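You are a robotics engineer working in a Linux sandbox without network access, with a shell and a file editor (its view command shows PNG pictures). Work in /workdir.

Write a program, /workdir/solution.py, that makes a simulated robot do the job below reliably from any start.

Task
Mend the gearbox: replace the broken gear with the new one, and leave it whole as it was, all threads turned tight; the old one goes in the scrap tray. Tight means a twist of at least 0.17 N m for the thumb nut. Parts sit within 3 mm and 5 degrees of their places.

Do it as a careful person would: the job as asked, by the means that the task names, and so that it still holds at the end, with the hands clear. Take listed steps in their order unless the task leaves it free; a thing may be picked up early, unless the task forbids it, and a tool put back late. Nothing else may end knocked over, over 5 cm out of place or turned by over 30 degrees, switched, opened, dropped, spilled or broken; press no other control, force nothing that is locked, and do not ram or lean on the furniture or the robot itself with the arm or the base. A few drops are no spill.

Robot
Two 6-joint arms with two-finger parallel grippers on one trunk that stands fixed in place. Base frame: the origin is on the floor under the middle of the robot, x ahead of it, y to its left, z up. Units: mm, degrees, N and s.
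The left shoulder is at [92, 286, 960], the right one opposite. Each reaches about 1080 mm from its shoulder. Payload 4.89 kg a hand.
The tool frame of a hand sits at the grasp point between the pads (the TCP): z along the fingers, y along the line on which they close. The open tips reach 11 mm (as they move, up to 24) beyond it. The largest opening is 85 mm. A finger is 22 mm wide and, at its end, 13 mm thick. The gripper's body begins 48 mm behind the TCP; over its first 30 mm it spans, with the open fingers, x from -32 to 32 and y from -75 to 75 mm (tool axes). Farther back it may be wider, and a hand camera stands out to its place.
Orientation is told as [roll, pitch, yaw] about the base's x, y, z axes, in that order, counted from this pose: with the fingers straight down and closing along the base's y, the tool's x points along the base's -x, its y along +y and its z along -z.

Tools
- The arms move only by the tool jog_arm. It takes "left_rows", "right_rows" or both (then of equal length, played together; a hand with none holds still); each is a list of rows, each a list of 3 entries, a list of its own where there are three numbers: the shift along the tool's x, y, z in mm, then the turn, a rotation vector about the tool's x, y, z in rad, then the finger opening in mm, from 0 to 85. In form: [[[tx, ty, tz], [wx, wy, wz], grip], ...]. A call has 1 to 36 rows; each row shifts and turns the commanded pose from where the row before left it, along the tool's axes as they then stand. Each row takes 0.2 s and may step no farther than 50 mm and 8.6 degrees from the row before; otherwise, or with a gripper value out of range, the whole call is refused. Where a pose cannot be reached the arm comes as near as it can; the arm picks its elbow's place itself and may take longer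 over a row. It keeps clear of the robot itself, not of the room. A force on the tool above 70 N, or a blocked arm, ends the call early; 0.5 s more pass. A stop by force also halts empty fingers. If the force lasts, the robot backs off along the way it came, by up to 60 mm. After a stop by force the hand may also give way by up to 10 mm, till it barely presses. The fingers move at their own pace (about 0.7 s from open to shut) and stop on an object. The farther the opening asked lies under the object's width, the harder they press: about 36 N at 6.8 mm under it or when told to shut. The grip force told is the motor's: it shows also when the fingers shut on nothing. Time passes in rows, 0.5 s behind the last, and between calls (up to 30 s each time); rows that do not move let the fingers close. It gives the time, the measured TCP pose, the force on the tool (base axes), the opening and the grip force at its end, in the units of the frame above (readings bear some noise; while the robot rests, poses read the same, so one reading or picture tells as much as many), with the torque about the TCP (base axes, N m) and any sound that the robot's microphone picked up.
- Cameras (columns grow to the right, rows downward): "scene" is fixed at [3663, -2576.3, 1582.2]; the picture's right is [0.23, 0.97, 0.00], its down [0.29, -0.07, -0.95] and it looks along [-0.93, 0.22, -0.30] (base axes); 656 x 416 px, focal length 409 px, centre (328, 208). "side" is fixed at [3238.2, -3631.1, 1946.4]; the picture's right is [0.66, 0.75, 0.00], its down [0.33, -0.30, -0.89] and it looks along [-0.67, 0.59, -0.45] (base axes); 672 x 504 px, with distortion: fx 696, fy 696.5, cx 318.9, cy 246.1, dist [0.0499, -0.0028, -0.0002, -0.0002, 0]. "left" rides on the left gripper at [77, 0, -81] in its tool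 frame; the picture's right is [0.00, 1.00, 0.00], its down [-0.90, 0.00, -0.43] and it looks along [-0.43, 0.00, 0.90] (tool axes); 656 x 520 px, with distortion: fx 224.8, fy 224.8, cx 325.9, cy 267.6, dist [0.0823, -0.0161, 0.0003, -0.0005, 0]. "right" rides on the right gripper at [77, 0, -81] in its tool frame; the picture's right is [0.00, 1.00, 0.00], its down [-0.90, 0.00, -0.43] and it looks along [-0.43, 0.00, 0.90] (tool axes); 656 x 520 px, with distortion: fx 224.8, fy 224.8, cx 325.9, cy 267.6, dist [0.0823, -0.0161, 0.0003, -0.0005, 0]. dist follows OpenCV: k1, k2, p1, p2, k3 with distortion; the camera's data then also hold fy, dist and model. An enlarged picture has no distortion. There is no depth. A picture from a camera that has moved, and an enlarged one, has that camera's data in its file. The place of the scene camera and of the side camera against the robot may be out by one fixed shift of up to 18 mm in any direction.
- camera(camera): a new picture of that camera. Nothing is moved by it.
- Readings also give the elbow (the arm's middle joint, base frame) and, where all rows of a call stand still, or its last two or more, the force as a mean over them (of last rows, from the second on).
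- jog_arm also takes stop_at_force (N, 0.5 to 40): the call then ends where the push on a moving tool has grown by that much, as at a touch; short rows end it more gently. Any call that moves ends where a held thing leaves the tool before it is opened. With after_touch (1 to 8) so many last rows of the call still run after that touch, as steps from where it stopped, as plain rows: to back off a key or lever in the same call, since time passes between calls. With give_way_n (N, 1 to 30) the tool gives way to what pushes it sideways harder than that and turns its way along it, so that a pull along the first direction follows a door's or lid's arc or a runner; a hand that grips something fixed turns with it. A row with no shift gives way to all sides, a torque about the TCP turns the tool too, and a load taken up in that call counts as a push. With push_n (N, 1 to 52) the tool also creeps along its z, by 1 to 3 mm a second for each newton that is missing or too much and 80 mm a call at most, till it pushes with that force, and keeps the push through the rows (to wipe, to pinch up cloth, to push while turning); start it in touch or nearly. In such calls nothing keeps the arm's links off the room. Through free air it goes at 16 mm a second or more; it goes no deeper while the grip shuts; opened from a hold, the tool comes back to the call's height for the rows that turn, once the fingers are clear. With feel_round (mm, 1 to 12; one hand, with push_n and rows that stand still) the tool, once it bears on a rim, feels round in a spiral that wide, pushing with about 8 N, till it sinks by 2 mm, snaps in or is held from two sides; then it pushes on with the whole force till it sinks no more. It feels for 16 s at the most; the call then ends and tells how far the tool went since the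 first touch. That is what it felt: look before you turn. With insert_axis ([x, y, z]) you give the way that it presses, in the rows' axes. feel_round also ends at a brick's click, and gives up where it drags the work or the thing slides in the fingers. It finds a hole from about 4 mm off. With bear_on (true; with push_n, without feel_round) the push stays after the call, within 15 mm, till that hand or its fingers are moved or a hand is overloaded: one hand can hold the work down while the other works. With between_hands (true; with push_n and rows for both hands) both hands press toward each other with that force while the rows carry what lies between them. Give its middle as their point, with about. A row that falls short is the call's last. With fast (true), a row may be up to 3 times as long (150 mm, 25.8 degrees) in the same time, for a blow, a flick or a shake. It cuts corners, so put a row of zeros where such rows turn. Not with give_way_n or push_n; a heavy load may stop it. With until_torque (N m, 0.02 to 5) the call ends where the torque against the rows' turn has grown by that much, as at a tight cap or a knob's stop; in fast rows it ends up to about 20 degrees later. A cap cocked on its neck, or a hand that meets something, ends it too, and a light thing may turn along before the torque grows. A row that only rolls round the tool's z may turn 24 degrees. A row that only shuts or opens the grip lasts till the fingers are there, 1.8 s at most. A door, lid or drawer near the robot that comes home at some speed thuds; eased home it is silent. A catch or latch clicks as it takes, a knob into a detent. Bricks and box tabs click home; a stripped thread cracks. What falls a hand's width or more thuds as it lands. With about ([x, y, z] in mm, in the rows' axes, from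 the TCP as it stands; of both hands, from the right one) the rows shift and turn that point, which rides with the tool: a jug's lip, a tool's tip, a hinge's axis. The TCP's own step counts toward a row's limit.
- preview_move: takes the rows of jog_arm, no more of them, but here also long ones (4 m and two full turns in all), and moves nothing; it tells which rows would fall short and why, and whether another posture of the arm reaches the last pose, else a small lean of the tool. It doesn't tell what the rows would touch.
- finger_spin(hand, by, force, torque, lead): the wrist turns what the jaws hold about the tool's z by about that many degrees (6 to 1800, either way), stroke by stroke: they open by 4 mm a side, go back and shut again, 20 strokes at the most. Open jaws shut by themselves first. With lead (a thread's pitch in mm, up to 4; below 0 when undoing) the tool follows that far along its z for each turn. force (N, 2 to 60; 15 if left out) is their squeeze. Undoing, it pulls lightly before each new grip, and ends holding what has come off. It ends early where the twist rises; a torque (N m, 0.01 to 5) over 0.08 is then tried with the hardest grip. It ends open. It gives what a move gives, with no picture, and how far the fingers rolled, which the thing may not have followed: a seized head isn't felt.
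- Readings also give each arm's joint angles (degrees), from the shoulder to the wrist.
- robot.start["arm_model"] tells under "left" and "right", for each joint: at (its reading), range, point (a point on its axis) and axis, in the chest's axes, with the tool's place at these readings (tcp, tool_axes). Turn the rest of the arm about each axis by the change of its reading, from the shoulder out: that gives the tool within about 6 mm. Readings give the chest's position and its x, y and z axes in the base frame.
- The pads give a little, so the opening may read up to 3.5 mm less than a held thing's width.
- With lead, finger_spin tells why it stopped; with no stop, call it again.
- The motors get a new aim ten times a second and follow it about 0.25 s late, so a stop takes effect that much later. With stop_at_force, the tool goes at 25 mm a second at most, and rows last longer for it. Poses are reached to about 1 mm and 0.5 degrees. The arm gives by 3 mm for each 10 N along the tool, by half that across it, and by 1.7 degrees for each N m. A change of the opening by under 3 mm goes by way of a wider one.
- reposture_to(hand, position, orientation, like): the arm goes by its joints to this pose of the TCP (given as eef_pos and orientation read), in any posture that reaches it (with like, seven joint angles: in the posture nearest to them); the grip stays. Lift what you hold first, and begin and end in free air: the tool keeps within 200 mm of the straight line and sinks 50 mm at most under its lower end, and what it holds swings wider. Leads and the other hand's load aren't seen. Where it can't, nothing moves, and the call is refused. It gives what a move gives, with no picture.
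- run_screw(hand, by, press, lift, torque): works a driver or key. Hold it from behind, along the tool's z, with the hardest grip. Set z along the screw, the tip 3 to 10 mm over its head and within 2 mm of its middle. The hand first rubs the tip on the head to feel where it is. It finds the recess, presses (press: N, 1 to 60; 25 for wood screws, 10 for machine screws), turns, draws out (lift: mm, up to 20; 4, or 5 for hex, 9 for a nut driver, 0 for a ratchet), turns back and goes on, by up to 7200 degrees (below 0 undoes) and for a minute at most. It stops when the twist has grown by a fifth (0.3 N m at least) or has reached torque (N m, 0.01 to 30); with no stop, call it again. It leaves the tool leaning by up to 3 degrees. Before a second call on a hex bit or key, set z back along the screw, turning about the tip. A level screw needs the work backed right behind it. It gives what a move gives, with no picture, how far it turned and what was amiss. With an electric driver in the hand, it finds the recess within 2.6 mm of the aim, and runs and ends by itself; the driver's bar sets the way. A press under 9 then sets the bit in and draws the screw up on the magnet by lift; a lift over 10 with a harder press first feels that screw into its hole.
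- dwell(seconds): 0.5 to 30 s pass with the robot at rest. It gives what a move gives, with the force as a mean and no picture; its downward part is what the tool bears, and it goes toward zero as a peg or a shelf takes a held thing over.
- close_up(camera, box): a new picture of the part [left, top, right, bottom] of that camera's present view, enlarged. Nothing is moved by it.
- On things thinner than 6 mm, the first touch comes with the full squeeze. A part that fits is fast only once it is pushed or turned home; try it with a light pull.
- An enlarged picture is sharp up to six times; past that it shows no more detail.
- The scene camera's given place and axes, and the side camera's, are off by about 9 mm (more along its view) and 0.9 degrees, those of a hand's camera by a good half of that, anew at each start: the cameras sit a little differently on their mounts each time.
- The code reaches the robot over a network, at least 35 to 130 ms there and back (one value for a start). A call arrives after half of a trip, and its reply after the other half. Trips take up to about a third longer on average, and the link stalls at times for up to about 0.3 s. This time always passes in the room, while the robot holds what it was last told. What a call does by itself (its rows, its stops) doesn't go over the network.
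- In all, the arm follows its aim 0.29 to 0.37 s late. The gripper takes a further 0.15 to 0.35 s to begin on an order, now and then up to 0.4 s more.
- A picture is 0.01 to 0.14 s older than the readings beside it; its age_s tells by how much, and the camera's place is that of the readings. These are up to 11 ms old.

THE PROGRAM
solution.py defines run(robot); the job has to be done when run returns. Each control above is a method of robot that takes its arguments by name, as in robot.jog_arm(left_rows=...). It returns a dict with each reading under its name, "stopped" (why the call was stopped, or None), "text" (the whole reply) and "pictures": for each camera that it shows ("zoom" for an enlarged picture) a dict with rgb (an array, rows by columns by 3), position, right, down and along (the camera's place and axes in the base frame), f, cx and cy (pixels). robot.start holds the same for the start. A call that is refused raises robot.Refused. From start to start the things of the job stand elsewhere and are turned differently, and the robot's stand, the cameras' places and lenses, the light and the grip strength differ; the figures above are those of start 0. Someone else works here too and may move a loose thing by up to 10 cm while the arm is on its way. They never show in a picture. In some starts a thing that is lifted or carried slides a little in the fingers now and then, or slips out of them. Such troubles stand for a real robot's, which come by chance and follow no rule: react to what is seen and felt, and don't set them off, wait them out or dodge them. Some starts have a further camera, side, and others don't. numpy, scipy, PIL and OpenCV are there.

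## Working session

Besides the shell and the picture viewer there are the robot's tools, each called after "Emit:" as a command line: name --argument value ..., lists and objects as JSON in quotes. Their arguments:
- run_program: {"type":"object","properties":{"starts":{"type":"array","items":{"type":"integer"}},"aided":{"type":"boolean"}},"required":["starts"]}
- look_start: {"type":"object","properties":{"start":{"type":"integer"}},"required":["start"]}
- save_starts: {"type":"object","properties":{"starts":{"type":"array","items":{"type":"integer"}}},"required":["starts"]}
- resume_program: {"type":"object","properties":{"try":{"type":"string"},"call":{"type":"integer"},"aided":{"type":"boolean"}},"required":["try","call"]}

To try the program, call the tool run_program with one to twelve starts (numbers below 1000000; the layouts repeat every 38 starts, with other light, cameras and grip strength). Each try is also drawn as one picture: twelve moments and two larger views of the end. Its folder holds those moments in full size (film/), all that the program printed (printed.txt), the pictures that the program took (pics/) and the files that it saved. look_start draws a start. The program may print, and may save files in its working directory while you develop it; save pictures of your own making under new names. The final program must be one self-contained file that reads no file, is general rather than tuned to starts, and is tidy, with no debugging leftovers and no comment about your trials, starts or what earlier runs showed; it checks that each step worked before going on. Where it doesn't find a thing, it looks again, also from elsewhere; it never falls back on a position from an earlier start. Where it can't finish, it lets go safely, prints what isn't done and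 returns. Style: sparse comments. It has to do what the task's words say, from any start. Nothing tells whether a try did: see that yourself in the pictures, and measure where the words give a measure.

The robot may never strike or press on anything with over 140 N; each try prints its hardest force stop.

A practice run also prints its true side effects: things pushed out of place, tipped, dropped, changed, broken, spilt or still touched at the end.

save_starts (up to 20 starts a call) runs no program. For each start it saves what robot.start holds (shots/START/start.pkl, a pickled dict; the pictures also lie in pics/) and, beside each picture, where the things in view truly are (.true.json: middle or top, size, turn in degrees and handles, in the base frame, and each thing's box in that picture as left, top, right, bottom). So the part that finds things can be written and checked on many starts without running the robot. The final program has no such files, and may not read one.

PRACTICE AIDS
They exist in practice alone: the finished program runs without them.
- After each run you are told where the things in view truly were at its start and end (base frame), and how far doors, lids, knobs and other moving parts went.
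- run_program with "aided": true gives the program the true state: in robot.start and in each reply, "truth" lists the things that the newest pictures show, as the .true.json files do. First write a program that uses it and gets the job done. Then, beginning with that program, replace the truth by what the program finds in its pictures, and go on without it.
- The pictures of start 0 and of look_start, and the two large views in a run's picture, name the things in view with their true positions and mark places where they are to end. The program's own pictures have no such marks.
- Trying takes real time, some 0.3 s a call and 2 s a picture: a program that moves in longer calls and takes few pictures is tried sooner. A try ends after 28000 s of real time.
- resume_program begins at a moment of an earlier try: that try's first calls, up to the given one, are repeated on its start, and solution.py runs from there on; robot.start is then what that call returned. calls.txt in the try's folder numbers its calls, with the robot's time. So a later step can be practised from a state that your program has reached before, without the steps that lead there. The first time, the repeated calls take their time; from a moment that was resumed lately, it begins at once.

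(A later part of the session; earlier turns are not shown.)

View /workdir/v/a.jpg

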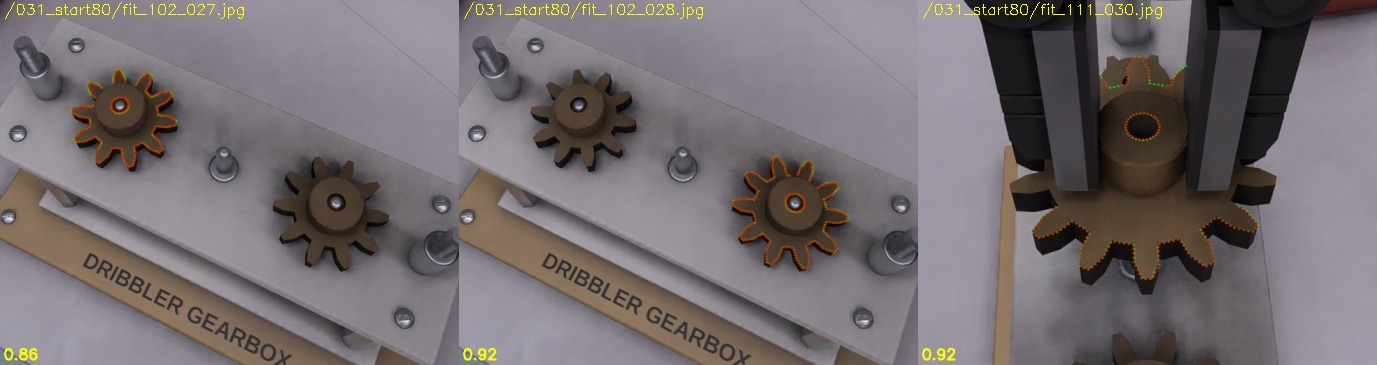

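```bash
cd /workdir && wc -l src/*.py && cat src/d_hand.py
```

```text
  382 src/a_vision.py
  216 src/b_shapes.py
   90 src/c_bench.py
  248 src/d_hand.py
  247 src/e_job.py
  251 src/f_handling.py
  155 src/g_job.py
  135 src/z_dev.py
 1724 total


# ---- The hands. A hand's frame is its tool frame turned upright: z toward the wrist, the camera toward -x.

FLIP = np.diag([-1.0, 1.0, -1.0])
FINGER_TIP = 23.5
PALM = np.vstack([[(x, y, 48) for x in (-32, 0, 32) for y in range(-75, 76, 25)],
                  [(x, y, z) for x, z in ((-57, 60), (-82, 72), (-96, 95), (62, 72)) for y in (-20, 0, 20)],
                  *(lifted(ring(46, 8), z) for z in (110, 200, 290))])


def pad_tips(width):
    """The four corners of the pads' ends; the fingers draw back as they open."""
    reach = math.sqrt(57 ** 2 - (width / 2 - 6.3) ** 2) - 33
    return np.array([(x, y, -reach) for x in (-11, 11) for y in (-width / 2, width / 2)])


def fingers(width, opening):
    """Points on the underside of the fingers as they close from an opening to a width."""
    return np.vstack([pad_tips(width), pad_tips(opening), pad_tips(opening) * (1, 1 + 26 / max(opening, 1), 1),
                      [(x, side * (opening / 2 + y), z) for x in (-20, 20) for side in (-1, 1) for y, z in ((30, 5), (40, 28))]])


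def release(part, held, width, leans):
    """The lean that sets a held part down upright, or failing that on edge, and from least high.

    Gives its drawback, the hand's pose, and the level of the floor under it.
    """
    turns = turn(np.outer(leans, (0, 1, 0)))
    bottom, tips, palm = ((turns[:, 2] @ points.T).min(1) for points in (held(part.hull), pad_tips(width), PALM))
    floor = np.min([bottom, tips - 0.5, palm - 7], 0)
    tilt = np.degrees(np.arccos(np.clip(turns[:, 2] @ held.R[:, 2], -1, 1)))
    drawback = np.where(tilt < part.rights_itself, tilt, 90 + 2 * np.abs(tilt - 90)) + 5 * (bottom - floor)
    best = drawback.argmin()
    return drawback[best], Frame([0, 0, 0], turns[best]), floor[best]


def frame_of(stance):
    """A stance is x, y, z, the turn about the vertical, and the wrist's lean toward x and y."""
    return Frame(stance[:3], turn([-stance[5], stance[4], 0]) @ turn(UP * stance[3]))


class Hand:
    def __init__(self, robot, side):
        self.robot, self.side = robot, side
        self.sign = 1 if side == "left" else -1
        self.shoulder = np.array([60.0, 420.0 * self.sign, 960.0])
        self.home = Frame([450, 330 * self.sign, 1100])
        self.grip, self.part, self.held, self.span, self.square = 85.0, None, None, 0.0, False
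        self.read(robot.start)
        self.aim = self.stance(self.frame)
        self.lens = Lens()
        self.first = View(robot.start["pictures"][side], self.lens)
        self.mount = self.frame.inverse() @ self.first.given

    def read(self, reply):
        self.frame = Frame(reply[self.side + "_eef_pos"],
                           Rotation.from_euler("xyz", reply[self.side + "_orientation"], degrees=True).as_matrix())
        self.width = reply[self.side + "_gripper_width"]
        self.moment = reply[self.side + "_moment"][2]

    def arm(self, frame):
        """The heading of the arm's plane, the forearm's end, and the reach left over, for a pose of the hand."""
        wrist = frame([0, 0, 242]) - self.shoulder
        heading = bearing(wrist) + self.sign * math.degrees(math.asin(min(134 / np.hypot(*wrist[:2]), 1)))
        normal = turn(UP * heading)[:, 1]
        end = wrist + 100 * unit(np.cross(frame.R[:, 2], normal)) + 134 * self.sign * normal
        return heading, end + self.shoulder, min(817 - np.linalg.norm(end), np.hypot(*end[:2]) - 200)

    def spare(self, frame):
        return self.arm(frame)[2]

    def stance(self, frame):
        lean = frame.tilt * unit(frame.R[:2, 2])
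        yaw, heading = bearing(turn([lean[1], -lean[0], 0]) @ frame.R[:, 0]), self.arm(frame)[0]
        return np.r_[frame.p, heading + wrap(yaw - heading), lean]

    def twist(self, frame):
        return abs(self.stance(frame)[3] - self.arm(frame)[0])

    def leaning(self, frame, angle, about):
        """The pose tipped toward the shoulder about a point."""
        pivot = Frame(about, turn(angle * np.cross(UP, unit((self.shoulder - about) * (1, 1, 0)))))
        return pivot @ Frame(frame.p - about, frame.R)

    def within_reach(self, frame, about=None):
        for angle in range(0, 60, 2):
            tipped = self.leaning(frame, angle, frame.p if about is None else about)
            if self.spare(tipped) > 3:
                break
        return tipped

    def body(self, frame, *more):
        """Points on the underside of the hand and the forearm, and further points that ride with the hand."""
        end = self.arm(frame)[1]
        forearm = [end + (self.shoulder + 350 * UP - end) * share + lifted(ring(35, 6), -40) for share in (0, 0.1, 0.2)]
        return np.vstack([frame(np.vstack([PALM, *more])), *forearm])

    def front(self):
        """The fingers and what they hold."""
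        opening = max(self.grip, self.width)
        return np.vstack([fingers(min(self.width, opening), opening), *([self.held(self.part.hull)] if self.part else [])])

    def resting(self, leans=range(-60, 61)):
        """The pose over a floor, of those that lean so, from which the held part is best let go."""
        _, pose, floor = release(self.part, self.held, self.width, leans)
        load = pose @ self.held
        return Frame([*load(self.part.middle * UP)[:2], floor], load.yaw).inverse() @ pose

    def rows(self, goal, step, count=None):
        change = goal - self.aim
        angle = abs(change[3]) + np.linalg.norm(change[4:])
        count = count or max(1, math.ceil(np.linalg.norm(change[:3]) / step), math.ceil(angle / 8.2))
        rows, at = [], frame_of(self.aim)
        for k in range(1, count + 1):
            # The robot takes shifts to a tenth of a millimetre, so each row makes up for the rounding of the last.
            rest = at.inverse() @ frame_of(self.aim + change * k / count)
            shift, rotation = rest.p.round(1), Rotation.from_matrix(rest.R).as_rotvec().round(4)
            at = at.nudged(np.r_[shift, np.degrees(rotation)])
            rows.append([(FLIP @ shift).tolist(), (FLIP @ rotation).tolist(), self.grip])
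        self.aim = goal.copy()
        return rows

    def still(self, count):
        return [[[0, 0, 0], [0, 0, 0], self.grip]] * count

    def follow(self, reply, rebased=False):
        """Takes in a reply; notices a part that has left the fingers."""
        self.read(reply)
        measured = self.stance(self.frame)
        if rebased or np.abs(measured - self.aim)[3:].max() > 2:
            self.aim = measured
        elif reply["stopped"] or np.linalg.norm(self.frame.p - self.aim[:3]) > 4:
            self.aim[:3] = self.frame.p
        if self.part:
            self.part.frame = self.frame @ self.held
            if self.width < 0.7 * self.span or "left the tool" in (reply["stopped"] or ""):
                part, self.part = self.part, None
                part.place, part.fell = None, True
                raise Mishap(f"the {part.name} slipped out of the fingers")
        return reply["stopped"]

    def play(self, rows, rebased=False, **options):
        for first in range(0, len(rows), 36):
            reply = self.robot.jog_arm(**{self.side + "_rows": rows[first:first + 36]}, **options)
            if first + 36 < len(rows) and not reply["stopped"]:
                continue
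            return self.follow(reply, rebased)

    def move(self, *frames, settle=0, step=None):
        rows = []
        for frame in frames:
            goal = self.stance(frame)
            if np.abs(goal - self.aim).max() > 0.05:
                rows += (self.still(1) if rows else []) + self.rows(goal, step or (28 if self.part else 45))
        stopped = self.play(rows + self.still(settle))
        if stopped:
            raise Mishap(f"the {self.side} arm was stopped: {stopped}")

    def feel(self, frame, force, step=4.0):
        """Goes slowly toward a pose; tells whether it touched something first."""
        self.aim[:3] = self.frame.p
        return bool(self.play(self.rows(self.stance(frame), step), stop_at_force=force))

    def press(self):
        self.play(self.still(10), True, push_n=8, give_way_n=1)

    def wiggle(self):
        middle = self.aim.copy()
        self.play(sum((self.rows(middle + (0, 0, 0, yaw, 0, 0), 1, 7) for yaw in (7, -7, 14, -14, 0)), []), True, push_n=4)

    def feel_round(self):
        self.play(self.still(6), True, push_n=8, feel_round=3)

    def at(self, frame, tolerance):
        rest = frame.inverse() @ self.frame
        return np.linalg.norm(rest.p) < tolerance and Rotation.from_matrix(rest.R).magnitude() < math.radians(4)

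    def draw_back(self, distance, settle=0):
        self.move(self.within_reach(frame_of(self.aim).backed(distance)), settle=settle, step=10)

    def set_grip(self, opening):
        self.grip = float(opening)
        self.play(self.still(2))

    def travel(self, bench, goal, opening=None, settle=0):
        """Goes to a pose: up as far as need be, across, and down."""
        start = frame_of(self.aim)
        self.grip = self.grip if opening is None else float(opening)
        for z in np.arange(min(start.p[2], goal.p[2]), bench.z + 380, 12):
            corners = [self.within_reach(f.raised(z - f.p[2])) if z > f.p[2] else f for f in (start, goal)]
            a, b = map(self.stance, corners)
            count = 2 + int(apart(a, b) / 15 + abs(a[3] - b[3]) / 10)
            if all(bench.headroom(self.body(frame_of(s), self.front())).min() > 12 for s in np.linspace(a, b, count)):
                break
        self.move(*corners, goal, settle=settle)

    def spin(self, by, **options):
        reply = self.robot.finger_spin(hand=self.side, by=by, lead=math.copysign(PITCH, by), **options)
        return self.follow(reply, True) or "", abs(reply["fingers rolled"])

    def tighten(self):
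        """Turns the nut between the open fingers slowly on till the wrist has felt four firm twists; tells whether it has."""
        opening, firm = self.grip, 0
        self.move(Frame(self.frame.p, self.arm(self.frame)[0] + 45), settle=2)
        self.set_grip(0)
        twists = []  # dev
        for _ in range(28):
            self.play(self.rows(self.aim - (0, 0, 0, 5, 0, 0), 1, 3))
            twists.append(self.moment)  # dev
            firm += self.moment > 1.4 * TIGHT
            if firm == 4:
                break
        self.set_grip(opening)
        note("twists", twists)  # dev
        return firm == 4

    def viewpoint(self, target, distance, yaw=0, lean=0, aside=0):
        """A pose from which the camera looks at a point; yaw counts from the line from the shoulder."""
        frame = Frame(target, bearing(target - self.shoulder) + yaw)
        frame = frame.nudged(np.r_[-self.mount(distance * unit(np.array([aside, -0.12, 1]))), 0, 0, 0])
        return self.within_reach(self.leaning(frame, lean, target), target)

    def seen(self, picture, at_load=False):
        view = View(picture, self.lens)
        view.hand = view.given @ self.mount.inverse()
        half, local = self.width / 2, view.hand.inverse()
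        blockers = [(0, side * (half + y), 11.8, y + 0.5, low, high) for side in (-1, 1)
                    for y, low, high in ((8, -FINGER_TIP - 0.5, -10), (12, -10, 12), (24, 12, 48))] + [(0, 0, 34, 75, 46, 60)]
        if self.part and not at_load:
            load = self.held(self.part.hull)
            low, high = load.min(0), load.max(0)
            blockers.append((*(low + high)[:2] / 2, *(high - low)[:2] / 2 + 4, low[2] - 2, high[2]))
        view.veil = lambda points: hidden(local(points), local(view.camera.p), blockers)
        return view

    def look(self):
        return self.seen(self.robot.camera(camera=self.side)["pictures"][self.side])

    def close_up(self, points, at_load=False):
        present = copy.copy(self.first)
        present.given = self.frame @ self.mount
        pixels = present.project(points)
        low, high = pixels.min(0) - 6, pixels.max(0) + 6
        half = np.minimum(np.maximum((high - low) / 2, present.size / 12), present.size / 2)
        middle = np.clip((low + high) / 2, half, present.size - half)
        box = [int(v) for v in (*(middle - half), *(middle + half))]
        return self.seen(self.robot.close_up(camera=self.side, box=box)["pictures"]["zoom"], at_load)
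```

```bash
cd /workdir && cat src/g_job.py
```

```text
# ---- The job

class Job(Handler):
    def put_aside(self, part):
        for _ in range(8):
            if part.place is None:
                self.find(part)
            if part.place == "bench":
                return
            self.take(part, self.seat_hands(part))
            self.park(part)
        raise Mishap(f"the {part.name} does not come to stand on the bench")

    def tray_poses(self, hand):
        """Poses that bring the held gear to the middle of the tray's floor, leaning as far as the reach asks."""
        floor, rest, poses = self.tray.frame.p + Tray.floor * UP, hand.resting([0]), []
        for yaw in range(0, 360, 30):
            pose = hand.within_reach((Frame(floor, yaw) @ rest).raised(70), floor + 70 * UP).raised(-70)
            poses.append(pose.raised(floor[2] - pose(hand.front())[:, 2].min()))
        return sorted((p for p in poses if p.tilt < 36), key=lambda p: self.cost(hand, p, fingers(hand.span, hand.span + 14)))

    def lay_in_tray(self, hand):
        part = hand.part
        for _ in range(4):
            poses, planned = self.tray_poses(hand), self.tray.frame.p
            if not poses:
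                break
            hand.travel(self.bench, poses[0].raised(70), settle=3)
            if not (self.locate(hand, self.tray, planned)
                    or any(self.locate(hand, self.tray, spot) for spot in self.sightings(hand.look(), self.tray)[:2])):
                break
            self.refresh()
            if apart(self.tray.frame.p, planned) < 12:
                pose = Frame(poses[0].p + self.tray.frame.p - planned, poses[0].R)
                hand.move(pose.raised(40))
                if not self.set_down(hand, pose):
                    break
                self.let_go(hand, "tray")
                hand.draw_back(60, settle=3)
                view = hand.close_up(self.tray.surroundings(self.tray.frame, 10))
                middle, around = (view.sample(view.mask("red"), view.project(Frame(part.frame.p)(lifted(ring(radius, 24), 4))), 0).mean()
                                  for radius in (12, 32))
                note("in tray", middle, around)  # dev
                if middle > 0.6 or around < 0.4:
                    part.place = None
                return
        self.park(part, [self.nearest(self.tray.frame.p)])

    def scrap(self, part):
        for _ in range(6):
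            if part.place is None:
                self.find(part)
            if part.place in ("bench", "astray"):
                self.find(self.tray)
                # One that has fallen into the tray is laid down anew, if it can be taken.
                if self.tray.holds(part.frame(part.middle * UP)) and (part.missed or not part.fell):
                    part.place = "tray"
            if part.place != "tray":
                self.lay_in_tray(self.take(part, [self.nearest(self.tray.frame.p)]))
            if part.place == "tray":
                return
        raise Mishap("the broken gear did not get into the tray")

    def put_in(self, part, seats, top):
        hand = self.fetch(part)
        self.insert(hand, seats, top)
        self.let_go(hand, "box")
        return hand

    def confirm(self, hand, part):
        if not self.in_seat(hand, part):
            part.place = None
            raise Mishap(f"the {part.name} does not sit right")

    def fit_gear(self, part):
        self.put_aside(part)
        part.seat = Frame(part.seat.p, self.mesh(self.use(self.seat_hands(part)[0])))
        self.confirm(self.put_in(part, [part.seat @ Frame([0, 0, 0], k * TOOTH) for k in range(14)], PIN_TOP), part)

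    def fit_cover(self, part):
        self.confirm(self.put_in(part, [part.seat], STUD_TOP), part)

    def screw_on(self, part):
        hand = self.put_in(part, [Frame(part.seat.p + THREAD * UP, yaw) for yaw in range(0, 360, 30)], STUD_TOP)
        hand.move(Frame(part.seat.p + (THREAD + part.grip_height) * UP, hand.frame.yaw), settle=2)
        rolled = 0
        for _ in range(5):
            stopped, angle = hand.spin(1800, force=15, torque=SNUG)
            rolled += angle
            if "rose to the torque" in stopped or "nothing" in stopped:
                break
        note("rolled", rolled)  # dev
        if rolled < 0.75 * 360 * THREAD / PITCH or not hand.tighten():
            part.place = None
            raise Mishap("the thumb nut did not run down tight")
        self.confirm(hand, part)

    def back_off(self):
        for hand in self.hands:
            hand.aim = hand.stance(hand.frame)
            if hand.frame.p[2] < self.bench.z + 200:
                if not hand.part:
                    hand.set_grip(max(hand.grip, 30))
                hand.draw_back(35)

    def attempt(self, step, *arguments):
        """Does a step, going on after mishaps from wherever the things then are; tells whether it is done."""
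        searches = 0
        for k in range(12):
            try:
                if k and self.bench:
                    self.back_off()
                step(*arguments)
                return True
            except (Mishap, self.robot.Refused) as mishap:
                print(f"Mishap: {mishap}")
                note("MISHAP", mishap)  # dev
                searches += isinstance(mishap, Lost)
                if searches == 2:
                    break
        return False

    def withdraw(self):
        """Sets down whatever is still held and takes the hands away."""
        self.back_off()
        for hand in self.hands:
            if hand.part:
                self.park(hand.part)
        self.use(None)

    def work(self):
        """Gives the steps that are not done."""
        if not self.attempt(self.survey):
            return ["everything: the gearbox, the new gear or the tray was not found"]
        steps = [("taking off the first thumb nut", self.put_aside, self.nuts[0]),
                 ("taking off the second thumb nut", self.put_aside, self.nuts[1]),
                 ("taking off the cover", self.put_aside, self.cover),
                 ("putting the broken gear in the scrap tray", self.scrap, self.old),
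                 ("fitting the new gear", self.fit_gear, self.new),
                 ("fitting the cover", self.fit_cover, self.cover),
                 ("tightening the first thumb nut", self.screw_on, self.nuts[0]),
                 ("tightening the second thumb nut", self.screw_on, self.nuts[1])]
        checkpoint(self, 8 - len(steps))  # dev
        while steps and self.attempt(*steps[0][1:]):
            del steps[0]
            checkpoint(self, 8 - len(steps))  # dev
        self.attempt(self.withdraw)
        return [name for name, _, _ in steps]


def run(robot):
    undone = Job(robot).work()
    print("Not done: " + "; ".join(undone) if undone else "The gearbox is mended.")
```

```bash
cd /workdir && cat src/f_handling.py
```

```text
# ---- Taking things up and setting them down

LEANS = (0, 12, -12, 24, -24, 36, -36, 48, -48, 57, -57)


class Handler(Lookout):
    def holder(self, part):
        return next(hand for hand in self.hands if hand.part is part)

    def seat_hands(self, part):
        """The hands that can work at the part's seat: those with reach to spare, else the better one."""
        spare = [hand.spare(part.seat.raised(part.grip_height + 20)) for hand in self.hands]
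        return [hand for hand, reach in zip(self.hands, spare) if reach >= min(max(spare), 15)]

    def cost(self, hand, frame, *points):
        """How unfit a pose is: out of reach, near to things, leaning along the arm, or with the wrist near its stop."""
        twist = hand.twist(frame)
        if hand.spare(frame) < 3 or twist > 173:
            return math.inf
        along_arm = abs(frame.R[:, 2] @ turn(UP * hand.arm(frame)[0])[:, 0])
        return self.bench.risk(hand.body(frame, *points)) + twist / 20 + 60 * along_arm

    def square_grasps(self, hand, part):
        """Poses that hold an upright part as it must be held to go into its seat, each with its drawback."""
        if part is self.cover:
            holds = [Frame(part.grip_height * UP, yaw) for yaw in (-90, 90)]
            return [(hand.twist(part.seat @ hold) / 10, part.frame @ hold) for hold in holds]
        step = 180 if isinstance(part, Gear) and part.place == "box" else 15
        return [(0, Frame(part.frame.p + part.grip_height * UP, self.box.yaw + yaw)) for yaw in range(0, 360, step)]

    def loose_grasps(self, hand, part):
        """Poses that hold a part however it lies, the fingers staying above its lowest point; each with drawback and width."""
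        axis, floor, heading = part.frame.R[:, 2], part.bottom(part.frame), bearing(part.frame.p - hand.shoulder)
        for point, width, step, level in part.grips:
            tips = pad_tips(width)
            for yaw, lean in itertools.product(range(0, 360, step), LEANS):
                across = (turn(UP * (heading + yaw)) if step < 180 else part.frame.R @ turn(UP * yaw))[:, 1]
                across = unit(across - (across @ axis) * axis)
                up = unit(UP - across[2] * across)
                R = np.c_[np.cross(across, up), across, up] @ turn([0, lean, 0])
                for aside in (-8, -4, 0, 4, 8):
                    grasps = [(depth, Frame(part.frame(point) - R @ [aside, 0, tips[0, 2] + depth], R)) for depth in (7, 5, 3.5, 2.3)]
                    grasps = [(depth, grasp) for depth, grasp in grasps if abs(across[2]) < 0.7
                              and grasp(tips)[:, 2].min() > floor + 1 and part.frame.inverse()(grasp(tips))[:, 2].min() > level]
                    for depth, grasp in grasps[::2]:
                        held = grasp.inverse() @ part.frame
                        if held(part.hull)[:, 2].max() < 42:
                            righting = 0 if part is self.old else 4 * release(part, held, width, range(-60, 61, 3))[0]
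                            yield 400 + 2 * (grasp.tilt + width + abs(aside)) + 150 * abs(across[2]) - 10 * depth + righting, grasp, width

    def plan_grasp(self, part, hands):
        """The best hand, pose and width for taking a part, with a liking for the given hands; and whether the hold is square."""
        self.refresh(part)
        options = []
        for hand in self.hands:
            grasps = [(*grasp, part.width, True) for grasp in self.square_grasps(hand, part) if part.place != "astray"]
            if part.place != "box":
                grasps += [(*grasp, False) for grasp in self.loose_grasps(hand, part)]
            for drawback, grasp, width, square in grasps:
                failures = sum(np.linalg.norm(grasp.p - missed.p) < 8 and np.trace(grasp.R.T @ missed.R) > 2.7 for missed in part.missed)
                cost = self.cost(hand, grasp, *[fingers(width, width + 16)] * (part.place != "box"))
                options.append((cost + drawback + 150 * failures + (300 if square else 60) * (hand not in hands)
                                - min(hand.spare(grasp.raised(12)), 30), hand, grasp, width, square))
        self.refresh()
        cost, hand, grasp, width, square = min(options, key=lambda option: option[0], default=[math.inf] * 5)
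        if cost == math.inf:
            raise Lost(f"the {part.name} is out of reach")
        note("grasp", part.name, hand.side, hand.stance(grasp), "cost", cost, "spare", hand.spare(grasp), width, square)  # dev
        return self.use(hand), grasp, width, square

    def miss(self, part, grasp, why):
        part.missed.append(grasp)
        part.place = None
        raise Mishap(f"the {part.name} was not taken: {why}")

    def reach_round(self, hand, part, grasp, height=14):
        above = hand.within_reach(grasp.backed(height))
        hand.move(above, settle=1)
        if not hand.at(above, 8):
            self.miss(part, grasp, "the arm fell short")
        if hand.feel(grasp, 8, 3) and not hand.at(grasp, 3):
            self.miss(part, grasp, "the fingers met something")

    def shut_and_lift(self, hand, part, width, square, height):
        grasp = hand.frame
        hand.set_grip(0)
        if abs(hand.width - width) > max(3, width / 4):
            hand.set_grip(width + 14)
            self.miss(part, grasp, "the fingers missed it")
        hand.part, hand.span, hand.square, part.place = part, hand.width, square, "hand"
        hand.held = hand.frame.inverse() @ part.frame
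        hand.held.p[1] = 0
        self.refresh()
        if hand.feel(hand.within_reach(frame_of(hand.aim).raised(height)), 20, 4):
            self.let_go(hand, None)
            self.miss(part, grasp, "it is stuck")
        hand.draw_back(12 if square else 35)

    def let_go(self, hand, place):
        part, hand.part = hand.part, None
        part.frame, part.place, part.fell = hand.frame @ hand.held, place, False
        hand.set_grip(hand.span + 14)
        self.refresh()

    def lift_off(self, part):
        """Takes a part out of the gearbox, unscrewing it if it is a nut."""
        hand, grasp, width, _ = self.plan_grasp(part, self.seat_hands(part))
        hand.travel(self.bench, hand.within_reach(grasp.raised(35)), width + 14)
        self.reach_round(hand, part, grasp)
        if isinstance(part, Nut):
            for _ in range(8):
                stopped, _ = hand.spin(-1800, force=20)
                if "come off" in stopped or "nothing" in stopped:
                    break
            part.frame = Frame(hand.frame.p - part.grip_height * UP, hand.frame.yaw)
            if "come off" not in stopped:
                self.miss(part, grasp, "it did not come off its thread")
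        self.shut_and_lift(hand, part, width, True, 8 if isinstance(part, Nut) else 18)

    def pick(self, part, hands):
        """Takes up a loose part; one on the bench after a last look, which may call the attempt off."""
        hand, grasp, width, square = self.plan_grasp(part, hands)
        if part.place == "bench":
            planned = part.frame
            lookout = hand.within_reach(grasp.raised(48)) if grasp.tilt < 40 else hand.viewpoint(planned.p, 260)
            hand.travel(self.bench, lookout, width + 16, settle=4)
            if not self.locate(hand, part, planned.p):
                self.find(part)
                if part.place == "bench" and apart(part.frame.p, planned.p) < 10:
                    part.place = "astray"
                return
            swing = wrap(part.frame.yaw - planned.yaw, 180) if part is self.cover else 0
            if apart(part.frame.p, planned.p) > 10 or abs(swing) > 8:
                return
            grasp = Frame(part.frame.p, swing) @ Frame(grasp.p - planned.p, grasp.R)
        if not square:
            hand.travel(self.bench, hand.within_reach(grasp.backed(60)), width + 16)
        self.reach_round(hand, part, grasp, 14 if square else 28)
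        self.shut_and_lift(hand, part, width, square, 10)

    def take(self, part, hands):
        for _ in range(8):
            if part.place == "hand":
                return self.holder(part)
            if part.place is None:
                self.find(part)
            elif part.place == "box":
                self.lift_off(part)
            else:
                self.pick(part, hands)
        raise Mishap(f"the {part.name} could not be taken")

    def spots(self, part, hands):
        """Bare places for a part that all the given hands reach upright, each with the effort it takes, the best first."""
        bench = self.bench
        points = bench.points[::3, ::3][bench.room[::3, ::3] > 25]
        points = points[np.all([np.abs(apart(points, hand.shoulder) - 640) < 245 for hand in hands], 0)]
        spots = []
        for yaw in (0, 90, -90) if part is self.cover else (0,):
            rim = bench.cells(points[:, None] + Frame([0, 0, 0], part.seat.yaw + yaw)(part.footprint))
            room, edge = bench.room[rim].min(1), bench.edge[rim].min(1)
            effort = (apart(points, part.seat.p) + 0.3 * apart(points, hands[0].shoulder) + abs(yaw) / 3
                      + 4 * np.clip(40 - room, 0, 40) + 1.2 * np.clip(160 - edge, 0, 160))
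            spots += [(effort[k], Frame(points[k], part.seat.yaw + yaw)) for k in np.flatnonzero(room >= 10)]
        return sorted(spots, key=lambda spot: spot[0])

    def parking(self, hand, hands):
        """Where to set the held part down, leaving room for the cover if that is still to come."""
        part, rest = hand.part, hand.resting()
        self.refresh()
        if self.cover.place == "box" and self.old.place == "box":
            for _, spot in self.spots(self.cover, self.seat_hands(self.cover)[:1])[:1]:
                self.bench.furnish([*self.lying(), Cover(spot)])
        spots = self.spots(part, [hand, *hands])
        options = [(effort + self.cost(hand, turned @ rest, fingers(hand.span, hand.span + 16)), turned)
                   for effort, spot in spots[:30] + spots[30:400:12]
                   for yaw in range(0, 360, 360 if part is self.cover else 30) for turned in [spot @ Frame([0, 0, 0], yaw)]]
        self.refresh()
        cost, spot = min(options, key=lambda option: option[0], default=(math.inf, None))
        if cost == math.inf:
            raise Mishap(f"there is no room for the {part.name}")
        note("parking", part.name, hand.stance(spot @ rest), cost, "tilt", (rest @ hand.held).tilt, "fall", part.bottom(rest @ hand.held))  # dev
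        return spot

    def set_down(self, hand, pose):
        """Lowers the held part till it touches or the fingers can go no lower; tells whether it may be let go."""
        above = hand.within_reach(pose.raised(14))
        hand.move(above, settle=1)
        if not hand.at(above, 8):
            return False
        touched = hand.feel(pose.raised(-7 if hand.square else -1), 3, 1.5)
        return not hand.square or touched and hand.frame.p[2] < pose.p[2] + 7

    def park(self, part, hands=()):
        """Sets the held part on the bench, as upright as the hold allows."""
        hand = self.use(self.holder(part))
        for _ in range(6):
            spot = self.parking(hand, hands)
            patch = spot(np.vstack([part.footprint, part.footprint + 10 * unit(part.footprint)]))
            hand.travel(self.bench, hand.within_reach((spot @ hand.resting()).raised(60)), settle=3)
            sure = hand.square and self.inspect(hand)
            if not self.bench.confirm_bare(hand.look(), patch):
                note("spot is taken")  # dev
                continue
            if self.set_down(hand, spot @ hand.resting()):
                self.let_go(hand, "bench" if sure else None)
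                part.frame = Frame([*part.frame.p[:2], self.bench.z], part.frame.yaw)
                return hand.draw_back(35)
            self.bench.bare[self.bench.cells(patch)] = False
            hand.draw_back(40)
        raise Mishap(f"the {part.name} could not be set down")

    def fetch(self, part):
        """Gets a part squarely into a hand that reaches its seat, by way of the bench if need be."""
        hands = self.seat_hands(part)
        for _ in range(8):
            hand = self.take(part, hands)
            if hand in hands and hand.square and hand.held.tilt < 4:
                return hand
            self.park(part, hands[:1])
        raise Mishap(f"no square grip on the {part.name}")

    def insert(self, hand, seats, top):
        """Lowers the held part into one of the seats, over a pin or studs that end at the height top."""
        part, is_gear = hand.part, isinstance(hand.part, Gear)
        options = [(self.cost(hand, pose) + 30 * abs(pose.R[:, 1] @ self.box.R[:, 0]) * is_gear, k)
                   for k, pose in enumerate(seat @ hand.held.inverse() for seat in seats)]
        seat = seats[min(options)[1]]
        entry = self.box.p[2] + top - seat.p[2]
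        hand.travel(self.bench, hand.within_reach((seat @ hand.held.inverse()).raised(entry + 14)), settle=4)
        for attempt in range(3):
            if not self.inspect(hand) or hand.held.tilt > 5:
                break
            pose = seat @ hand.held.inverse()
            hand.move(pose.raised(entry + 4), step=3, settle=2)
            hand.feel(pose.raised(-4), 8, 1.0)
            coaxing = [hand.press, *[hand.wiggle] * is_gear]
            if attempt or part is not self.cover:
                coaxing += [hand.feel_round, *[hand.wiggle] * is_gear]
            while part.frame.p[2] > seat.p[2] + 1.8 and coaxing:
                note("inserting", part.name, part.frame.p[2] - seat.p[2], hand.frame.p - pose.p)  # dev
                coaxing.pop(0)()
            note("inserted", part.name, part.frame.p[2] - seat.p[2], hand.frame.p - pose.p)  # dev
            if part.frame.p[2] < seat.p[2] + 1.8:
                return
            hand.move(hand.within_reach(pose.raised(entry + 14)), step=5, settle=3)
        self.park(part)
        part.place = None
        raise Mishap(f"the {part.name} does not go in as it is held")
```

```bash
cd /workdir && cat src/z_dev.py && cat build.py && cat dig.py
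```

```text
import pickle, time, traceback
np.set_printoptions(suppress=True, precision=2, linewidth=200)
LOG = []
DEV = dict(calls=0, shown=0, t=0.0, robot=None)


def note(*a):
    line = f"[{DEV['calls']}] " + " ".join(f"{x:.2f}" if isinstance(x, (float, np.floating)) else str(x) for x in a)
    with open("log.txt", "a") as f:
        f.write(line + "\n")


def show(view, shape, frame, m):
    im = view.rgb[..., ::-1].copy()
    for pts, col in ((view.project(frame(m.points)), (0, 255, 0)), (m.pixels[m.weight > 0.3], (0, 0, 255))):
        for u in pts:
            if np.all(np.abs(u) < 5000):
                cv2.circle(im, tuple(np.round(u * 8).astype(int)), 6, col, -1, cv2.LINE_AA, 3)
    im = im[::-1, ::-1].copy()
    cv2.putText(im, f"{m.share(frame):.2f}", (5, im.shape[0] - 8), 0, 0.7, (0, 255, 255), 2)
    DEV["shown"] += 1
    if shape is not GEARBOX or m.share(frame) < 0.6:
        cv2.imwrite(f"fit_{DEV['calls']:03d}_{DEV['shown']:03d}.jpg", im)


def show_silhouettes(sils, found, k):
    rows = []
    for frame, score in sorted(found, key=lambda f: -f[1])[:2]:
        tiles, agree = [], float(agreement(sils, frame))
        for s in sils:
            im = np.stack([s.view.sample(s.view.rgb[..., c].astype(np.float32), s.spots, 0).reshape(s.SIZE, -1) for c in (2, 1, 0)], -1)
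            im = (255 * (im / 255) ** 0.7).astype(np.uint8)
            vt = np.repeat((127 + 100 * s.votes).astype(np.uint8)[..., None], 3, -1)
            cs, _ = cv2.findContours(s.draw(frame), cv2.RETR_EXTERNAL, cv2.CHAIN_APPROX_NONE)
            for t in (im, vt):
                t = np.ascontiguousarray(t); cv2.drawContours(t, cs, -1, (0, 255, 0) if t is im else (0, 0, 255), 1); tiles.append(t)
        im = np.hstack(tiles)
        cv2.putText(im, f"{frame.tilt:.0f} {score:.0f} {agree:.2f}", (3, 12), 0, 0.45, (0, 255, 255), 1)
        note("silhouette", frame.p, frame.tilt, score, agree)
        rows.append(im)
    cv2.imwrite(f"sil_{DEV['calls']:03d}{'abc'[k]}.jpg", np.vstack(rows))


def keep_examined(job, part, views, places):
    pics = [dict(rgb=cv2.imencode(".png", v.rgb)[1], position=v.given.p, right=v.given.R[:, 0], down=v.given.R[:, 1], along=v.given.R[:, 2],
                 f=v.f[0], fy=v.f[1], cx=v.centre[0] + .5, cy=v.centre[1] + .5, dist=v.dist) for v in views]
    bench = copy.copy(job.bench); bench.points = None; bench.heights = bench.heights[:1]; bench.room = bench.edge = bench.fixed = None
    state = dict((a, b) for a, b in job.__dict__.items() if a not in ("robot", "hands")); state["bench"] = bench
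    with open(f"exam_{DEV['calls']:03d}.pkl", "wb") as f:
        Saver(f).dump(dict(job=state, part=part, pics=pics, lenses=[v.lens for v in views], places=places.astype(np.float32)))


def dump_map(job, views):
    b = job.bench
    im = cv2.applyColorMap((b.heights[0] * 0.85).astype(np.uint8), cv2.COLORMAP_JET)
    im[b.bare] = 255
    im[~b.top] = 60
    cv2.imwrite("map.png", cv2.resize(im[::-1, ::-1], None, fx=2, fy=2, interpolation=cv2.INTER_NEAREST))
    ims = [cv2.resize((v.rgb[..., ::-1] * (1 - 0.5 * m[..., None] * np.array([1, 0, 1]))).astype(np.uint8)[::-1, ::-1], (328, 260)) for v, m in zip(views, b.masks)]
    cv2.imwrite("masks.jpg", np.vstack([np.hstack(ims[:4]), np.hstack(ims[-4:])]))
    del b.masks


def checkpoint(job, k):
    note("=== STEP", k)
    hands = [dict((a, b) for a, b in h.__dict__.items() if a not in ("robot", "first")) for h in job.hands]
    firsts = [dict(rgb=h.first.rgb, position=h.first.given.p, right=h.first.given.R[:, 0], down=h.first.given.R[:, 1], along=h.first.given.R[:, 2],
                   f=h.first.f[0], fy=h.first.f[1], cx=h.first.centre[0] + .5, cy=h.first.centre[1] + .5, dist=h.first.dist) for h in job.hands]
    state = dict(job=dict((a, b) for a, b in job.__dict__.items() if a not in ("robot", "hands")), hands=hands, firsts=firsts, calls=DEV["calls"], k=k)
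    with open(f"state{k}.pkl", "wb") as f:
        Saver(f).dump(state)


class Saver(pickle.Pickler):
    def persistent_id(self, o):
        if isinstance(o, type) and globals().get(o.__name__) is o and o.__name__ in ("Frame", "Lens", "Nut", "Cover", "Gear", "BrokenGear", "Tray", "Bench", "View"):
            return o.__name__


class Loader(pickle.Unpickler):
    def persistent_load(self, n):
        return globals()[n]


def restore(robot, data):
    import io
    state = Loader(io.BytesIO(data)).load()
    job = Job.__new__(Job)
    job.__dict__.update(state["job"]); job.robot = robot; job.hands = []
    for d, pic in zip(state["hands"], state["firsts"]):
        h = Hand.__new__(Hand); h.__dict__.update(d); h.robot = robot; h.first = View(pic, h.lens); job.hands.append(h)
    DEV["calls"] = state["calls"]
    return job, state["k"]


class Recorder:
    def __init__(self, robot):
        self.__dict__["inner"] = robot

    def __getattr__(self, name):
        f = getattr(self.inner, name)
        if name in ("start", "Refused"):
            return f

        def call(**k):
            DEV["calls"] += 1
            o = f(**k)
            sides = [s for s in ("left", "right") if s + "_rows" in k or k.get("hand") == s]
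            opt = {a: (len(b) if a.endswith("_rows") else b) for a, b in k.items()}
            txt = " ".join(f"{s[0]} {o[s + '_eef_pos']} {o[s + '_orientation']} F{o[s + '_ft_force']} M{o[s + '_moment']} w{o[s + '_gripper_width']} g{o[s + '_grip_force']}" for s in sides)
            if name == "finger_spin" and not DEV.get("keys"): DEV["keys"] = 1; note("keys", list(o))
            extra = [l for l in o["text"].split("\n") if not l.startswith(("left_", "right_", "time_s", "chest", "left joints", "right joints"))] if sides else ""
            note("   ", o.get("time_s", ""), name, opt, txt, extra or "")
            if name in ("camera", "close_up") and o.get("truth") and DEV["calls"] > 30:
              try:
                T = o["truth"]; T = T.get("things", T) if isinstance(T, dict) else T
                with open("truth.txt", "a") as out:
                    out.write(f"[{DEV['calls']}] " + "; ".join(f"{t['name']} {t.get('centre')} {t.get('yaw')} {t.get('tilt')}" for t in T if t["name"] in ("thumb nut", "gear cover", "new gear", "broken gear", "scrap tray")) + "\n")
              except Exception as e:
                note("truth?", str(o["truth"])[:300])
            return o
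        return call


_run = run


def run(robot):
    try:
        _run(Recorder(robot))
    except Exception:
        print(traceback.format_exc()[-150:])
        note(traceback.format_exc())
import sys,glob,re
final='final' in sys.argv
s=''.join(open(f).read() for f in sorted(glob.glob('src/[a-y]_*.py')))
if final: s=''.join(l for l in s.splitlines(True) if not l.rstrip().endswith('# dev'))
else: s+=open('src/z_dev.py').read()
for a in sys.argv[1:]:
    if a.endswith('.py'): s+=open(a).read()
open('solution.py','w').write(s); compile(s,'solution.py','exec'); print(len(s.splitlines()),'lines')
import sys,glob,re
for r in sorted(glob.glob(f'runs/{sys.argv[1]}_*')):
    log=open(r+'/log.txt').read()
    steps=[int(k) for k in re.findall(r'\[(\d+)\] === STEP',log)]
    print(r[9:],'rolled',[int(float(x)) for x in re.findall(r'\] rolled (\S+)',log)],'twist',[max(eval(x)) for x in re.findall(r'twists (.*)',log)],
          'calls',[b-a for a,b in zip([0]+steps,steps)],'exam',len(re.findall('examined',log)),'sound',set(re.findall(r'thud\w*|crack\w*|click\w*',log)) or '')
```

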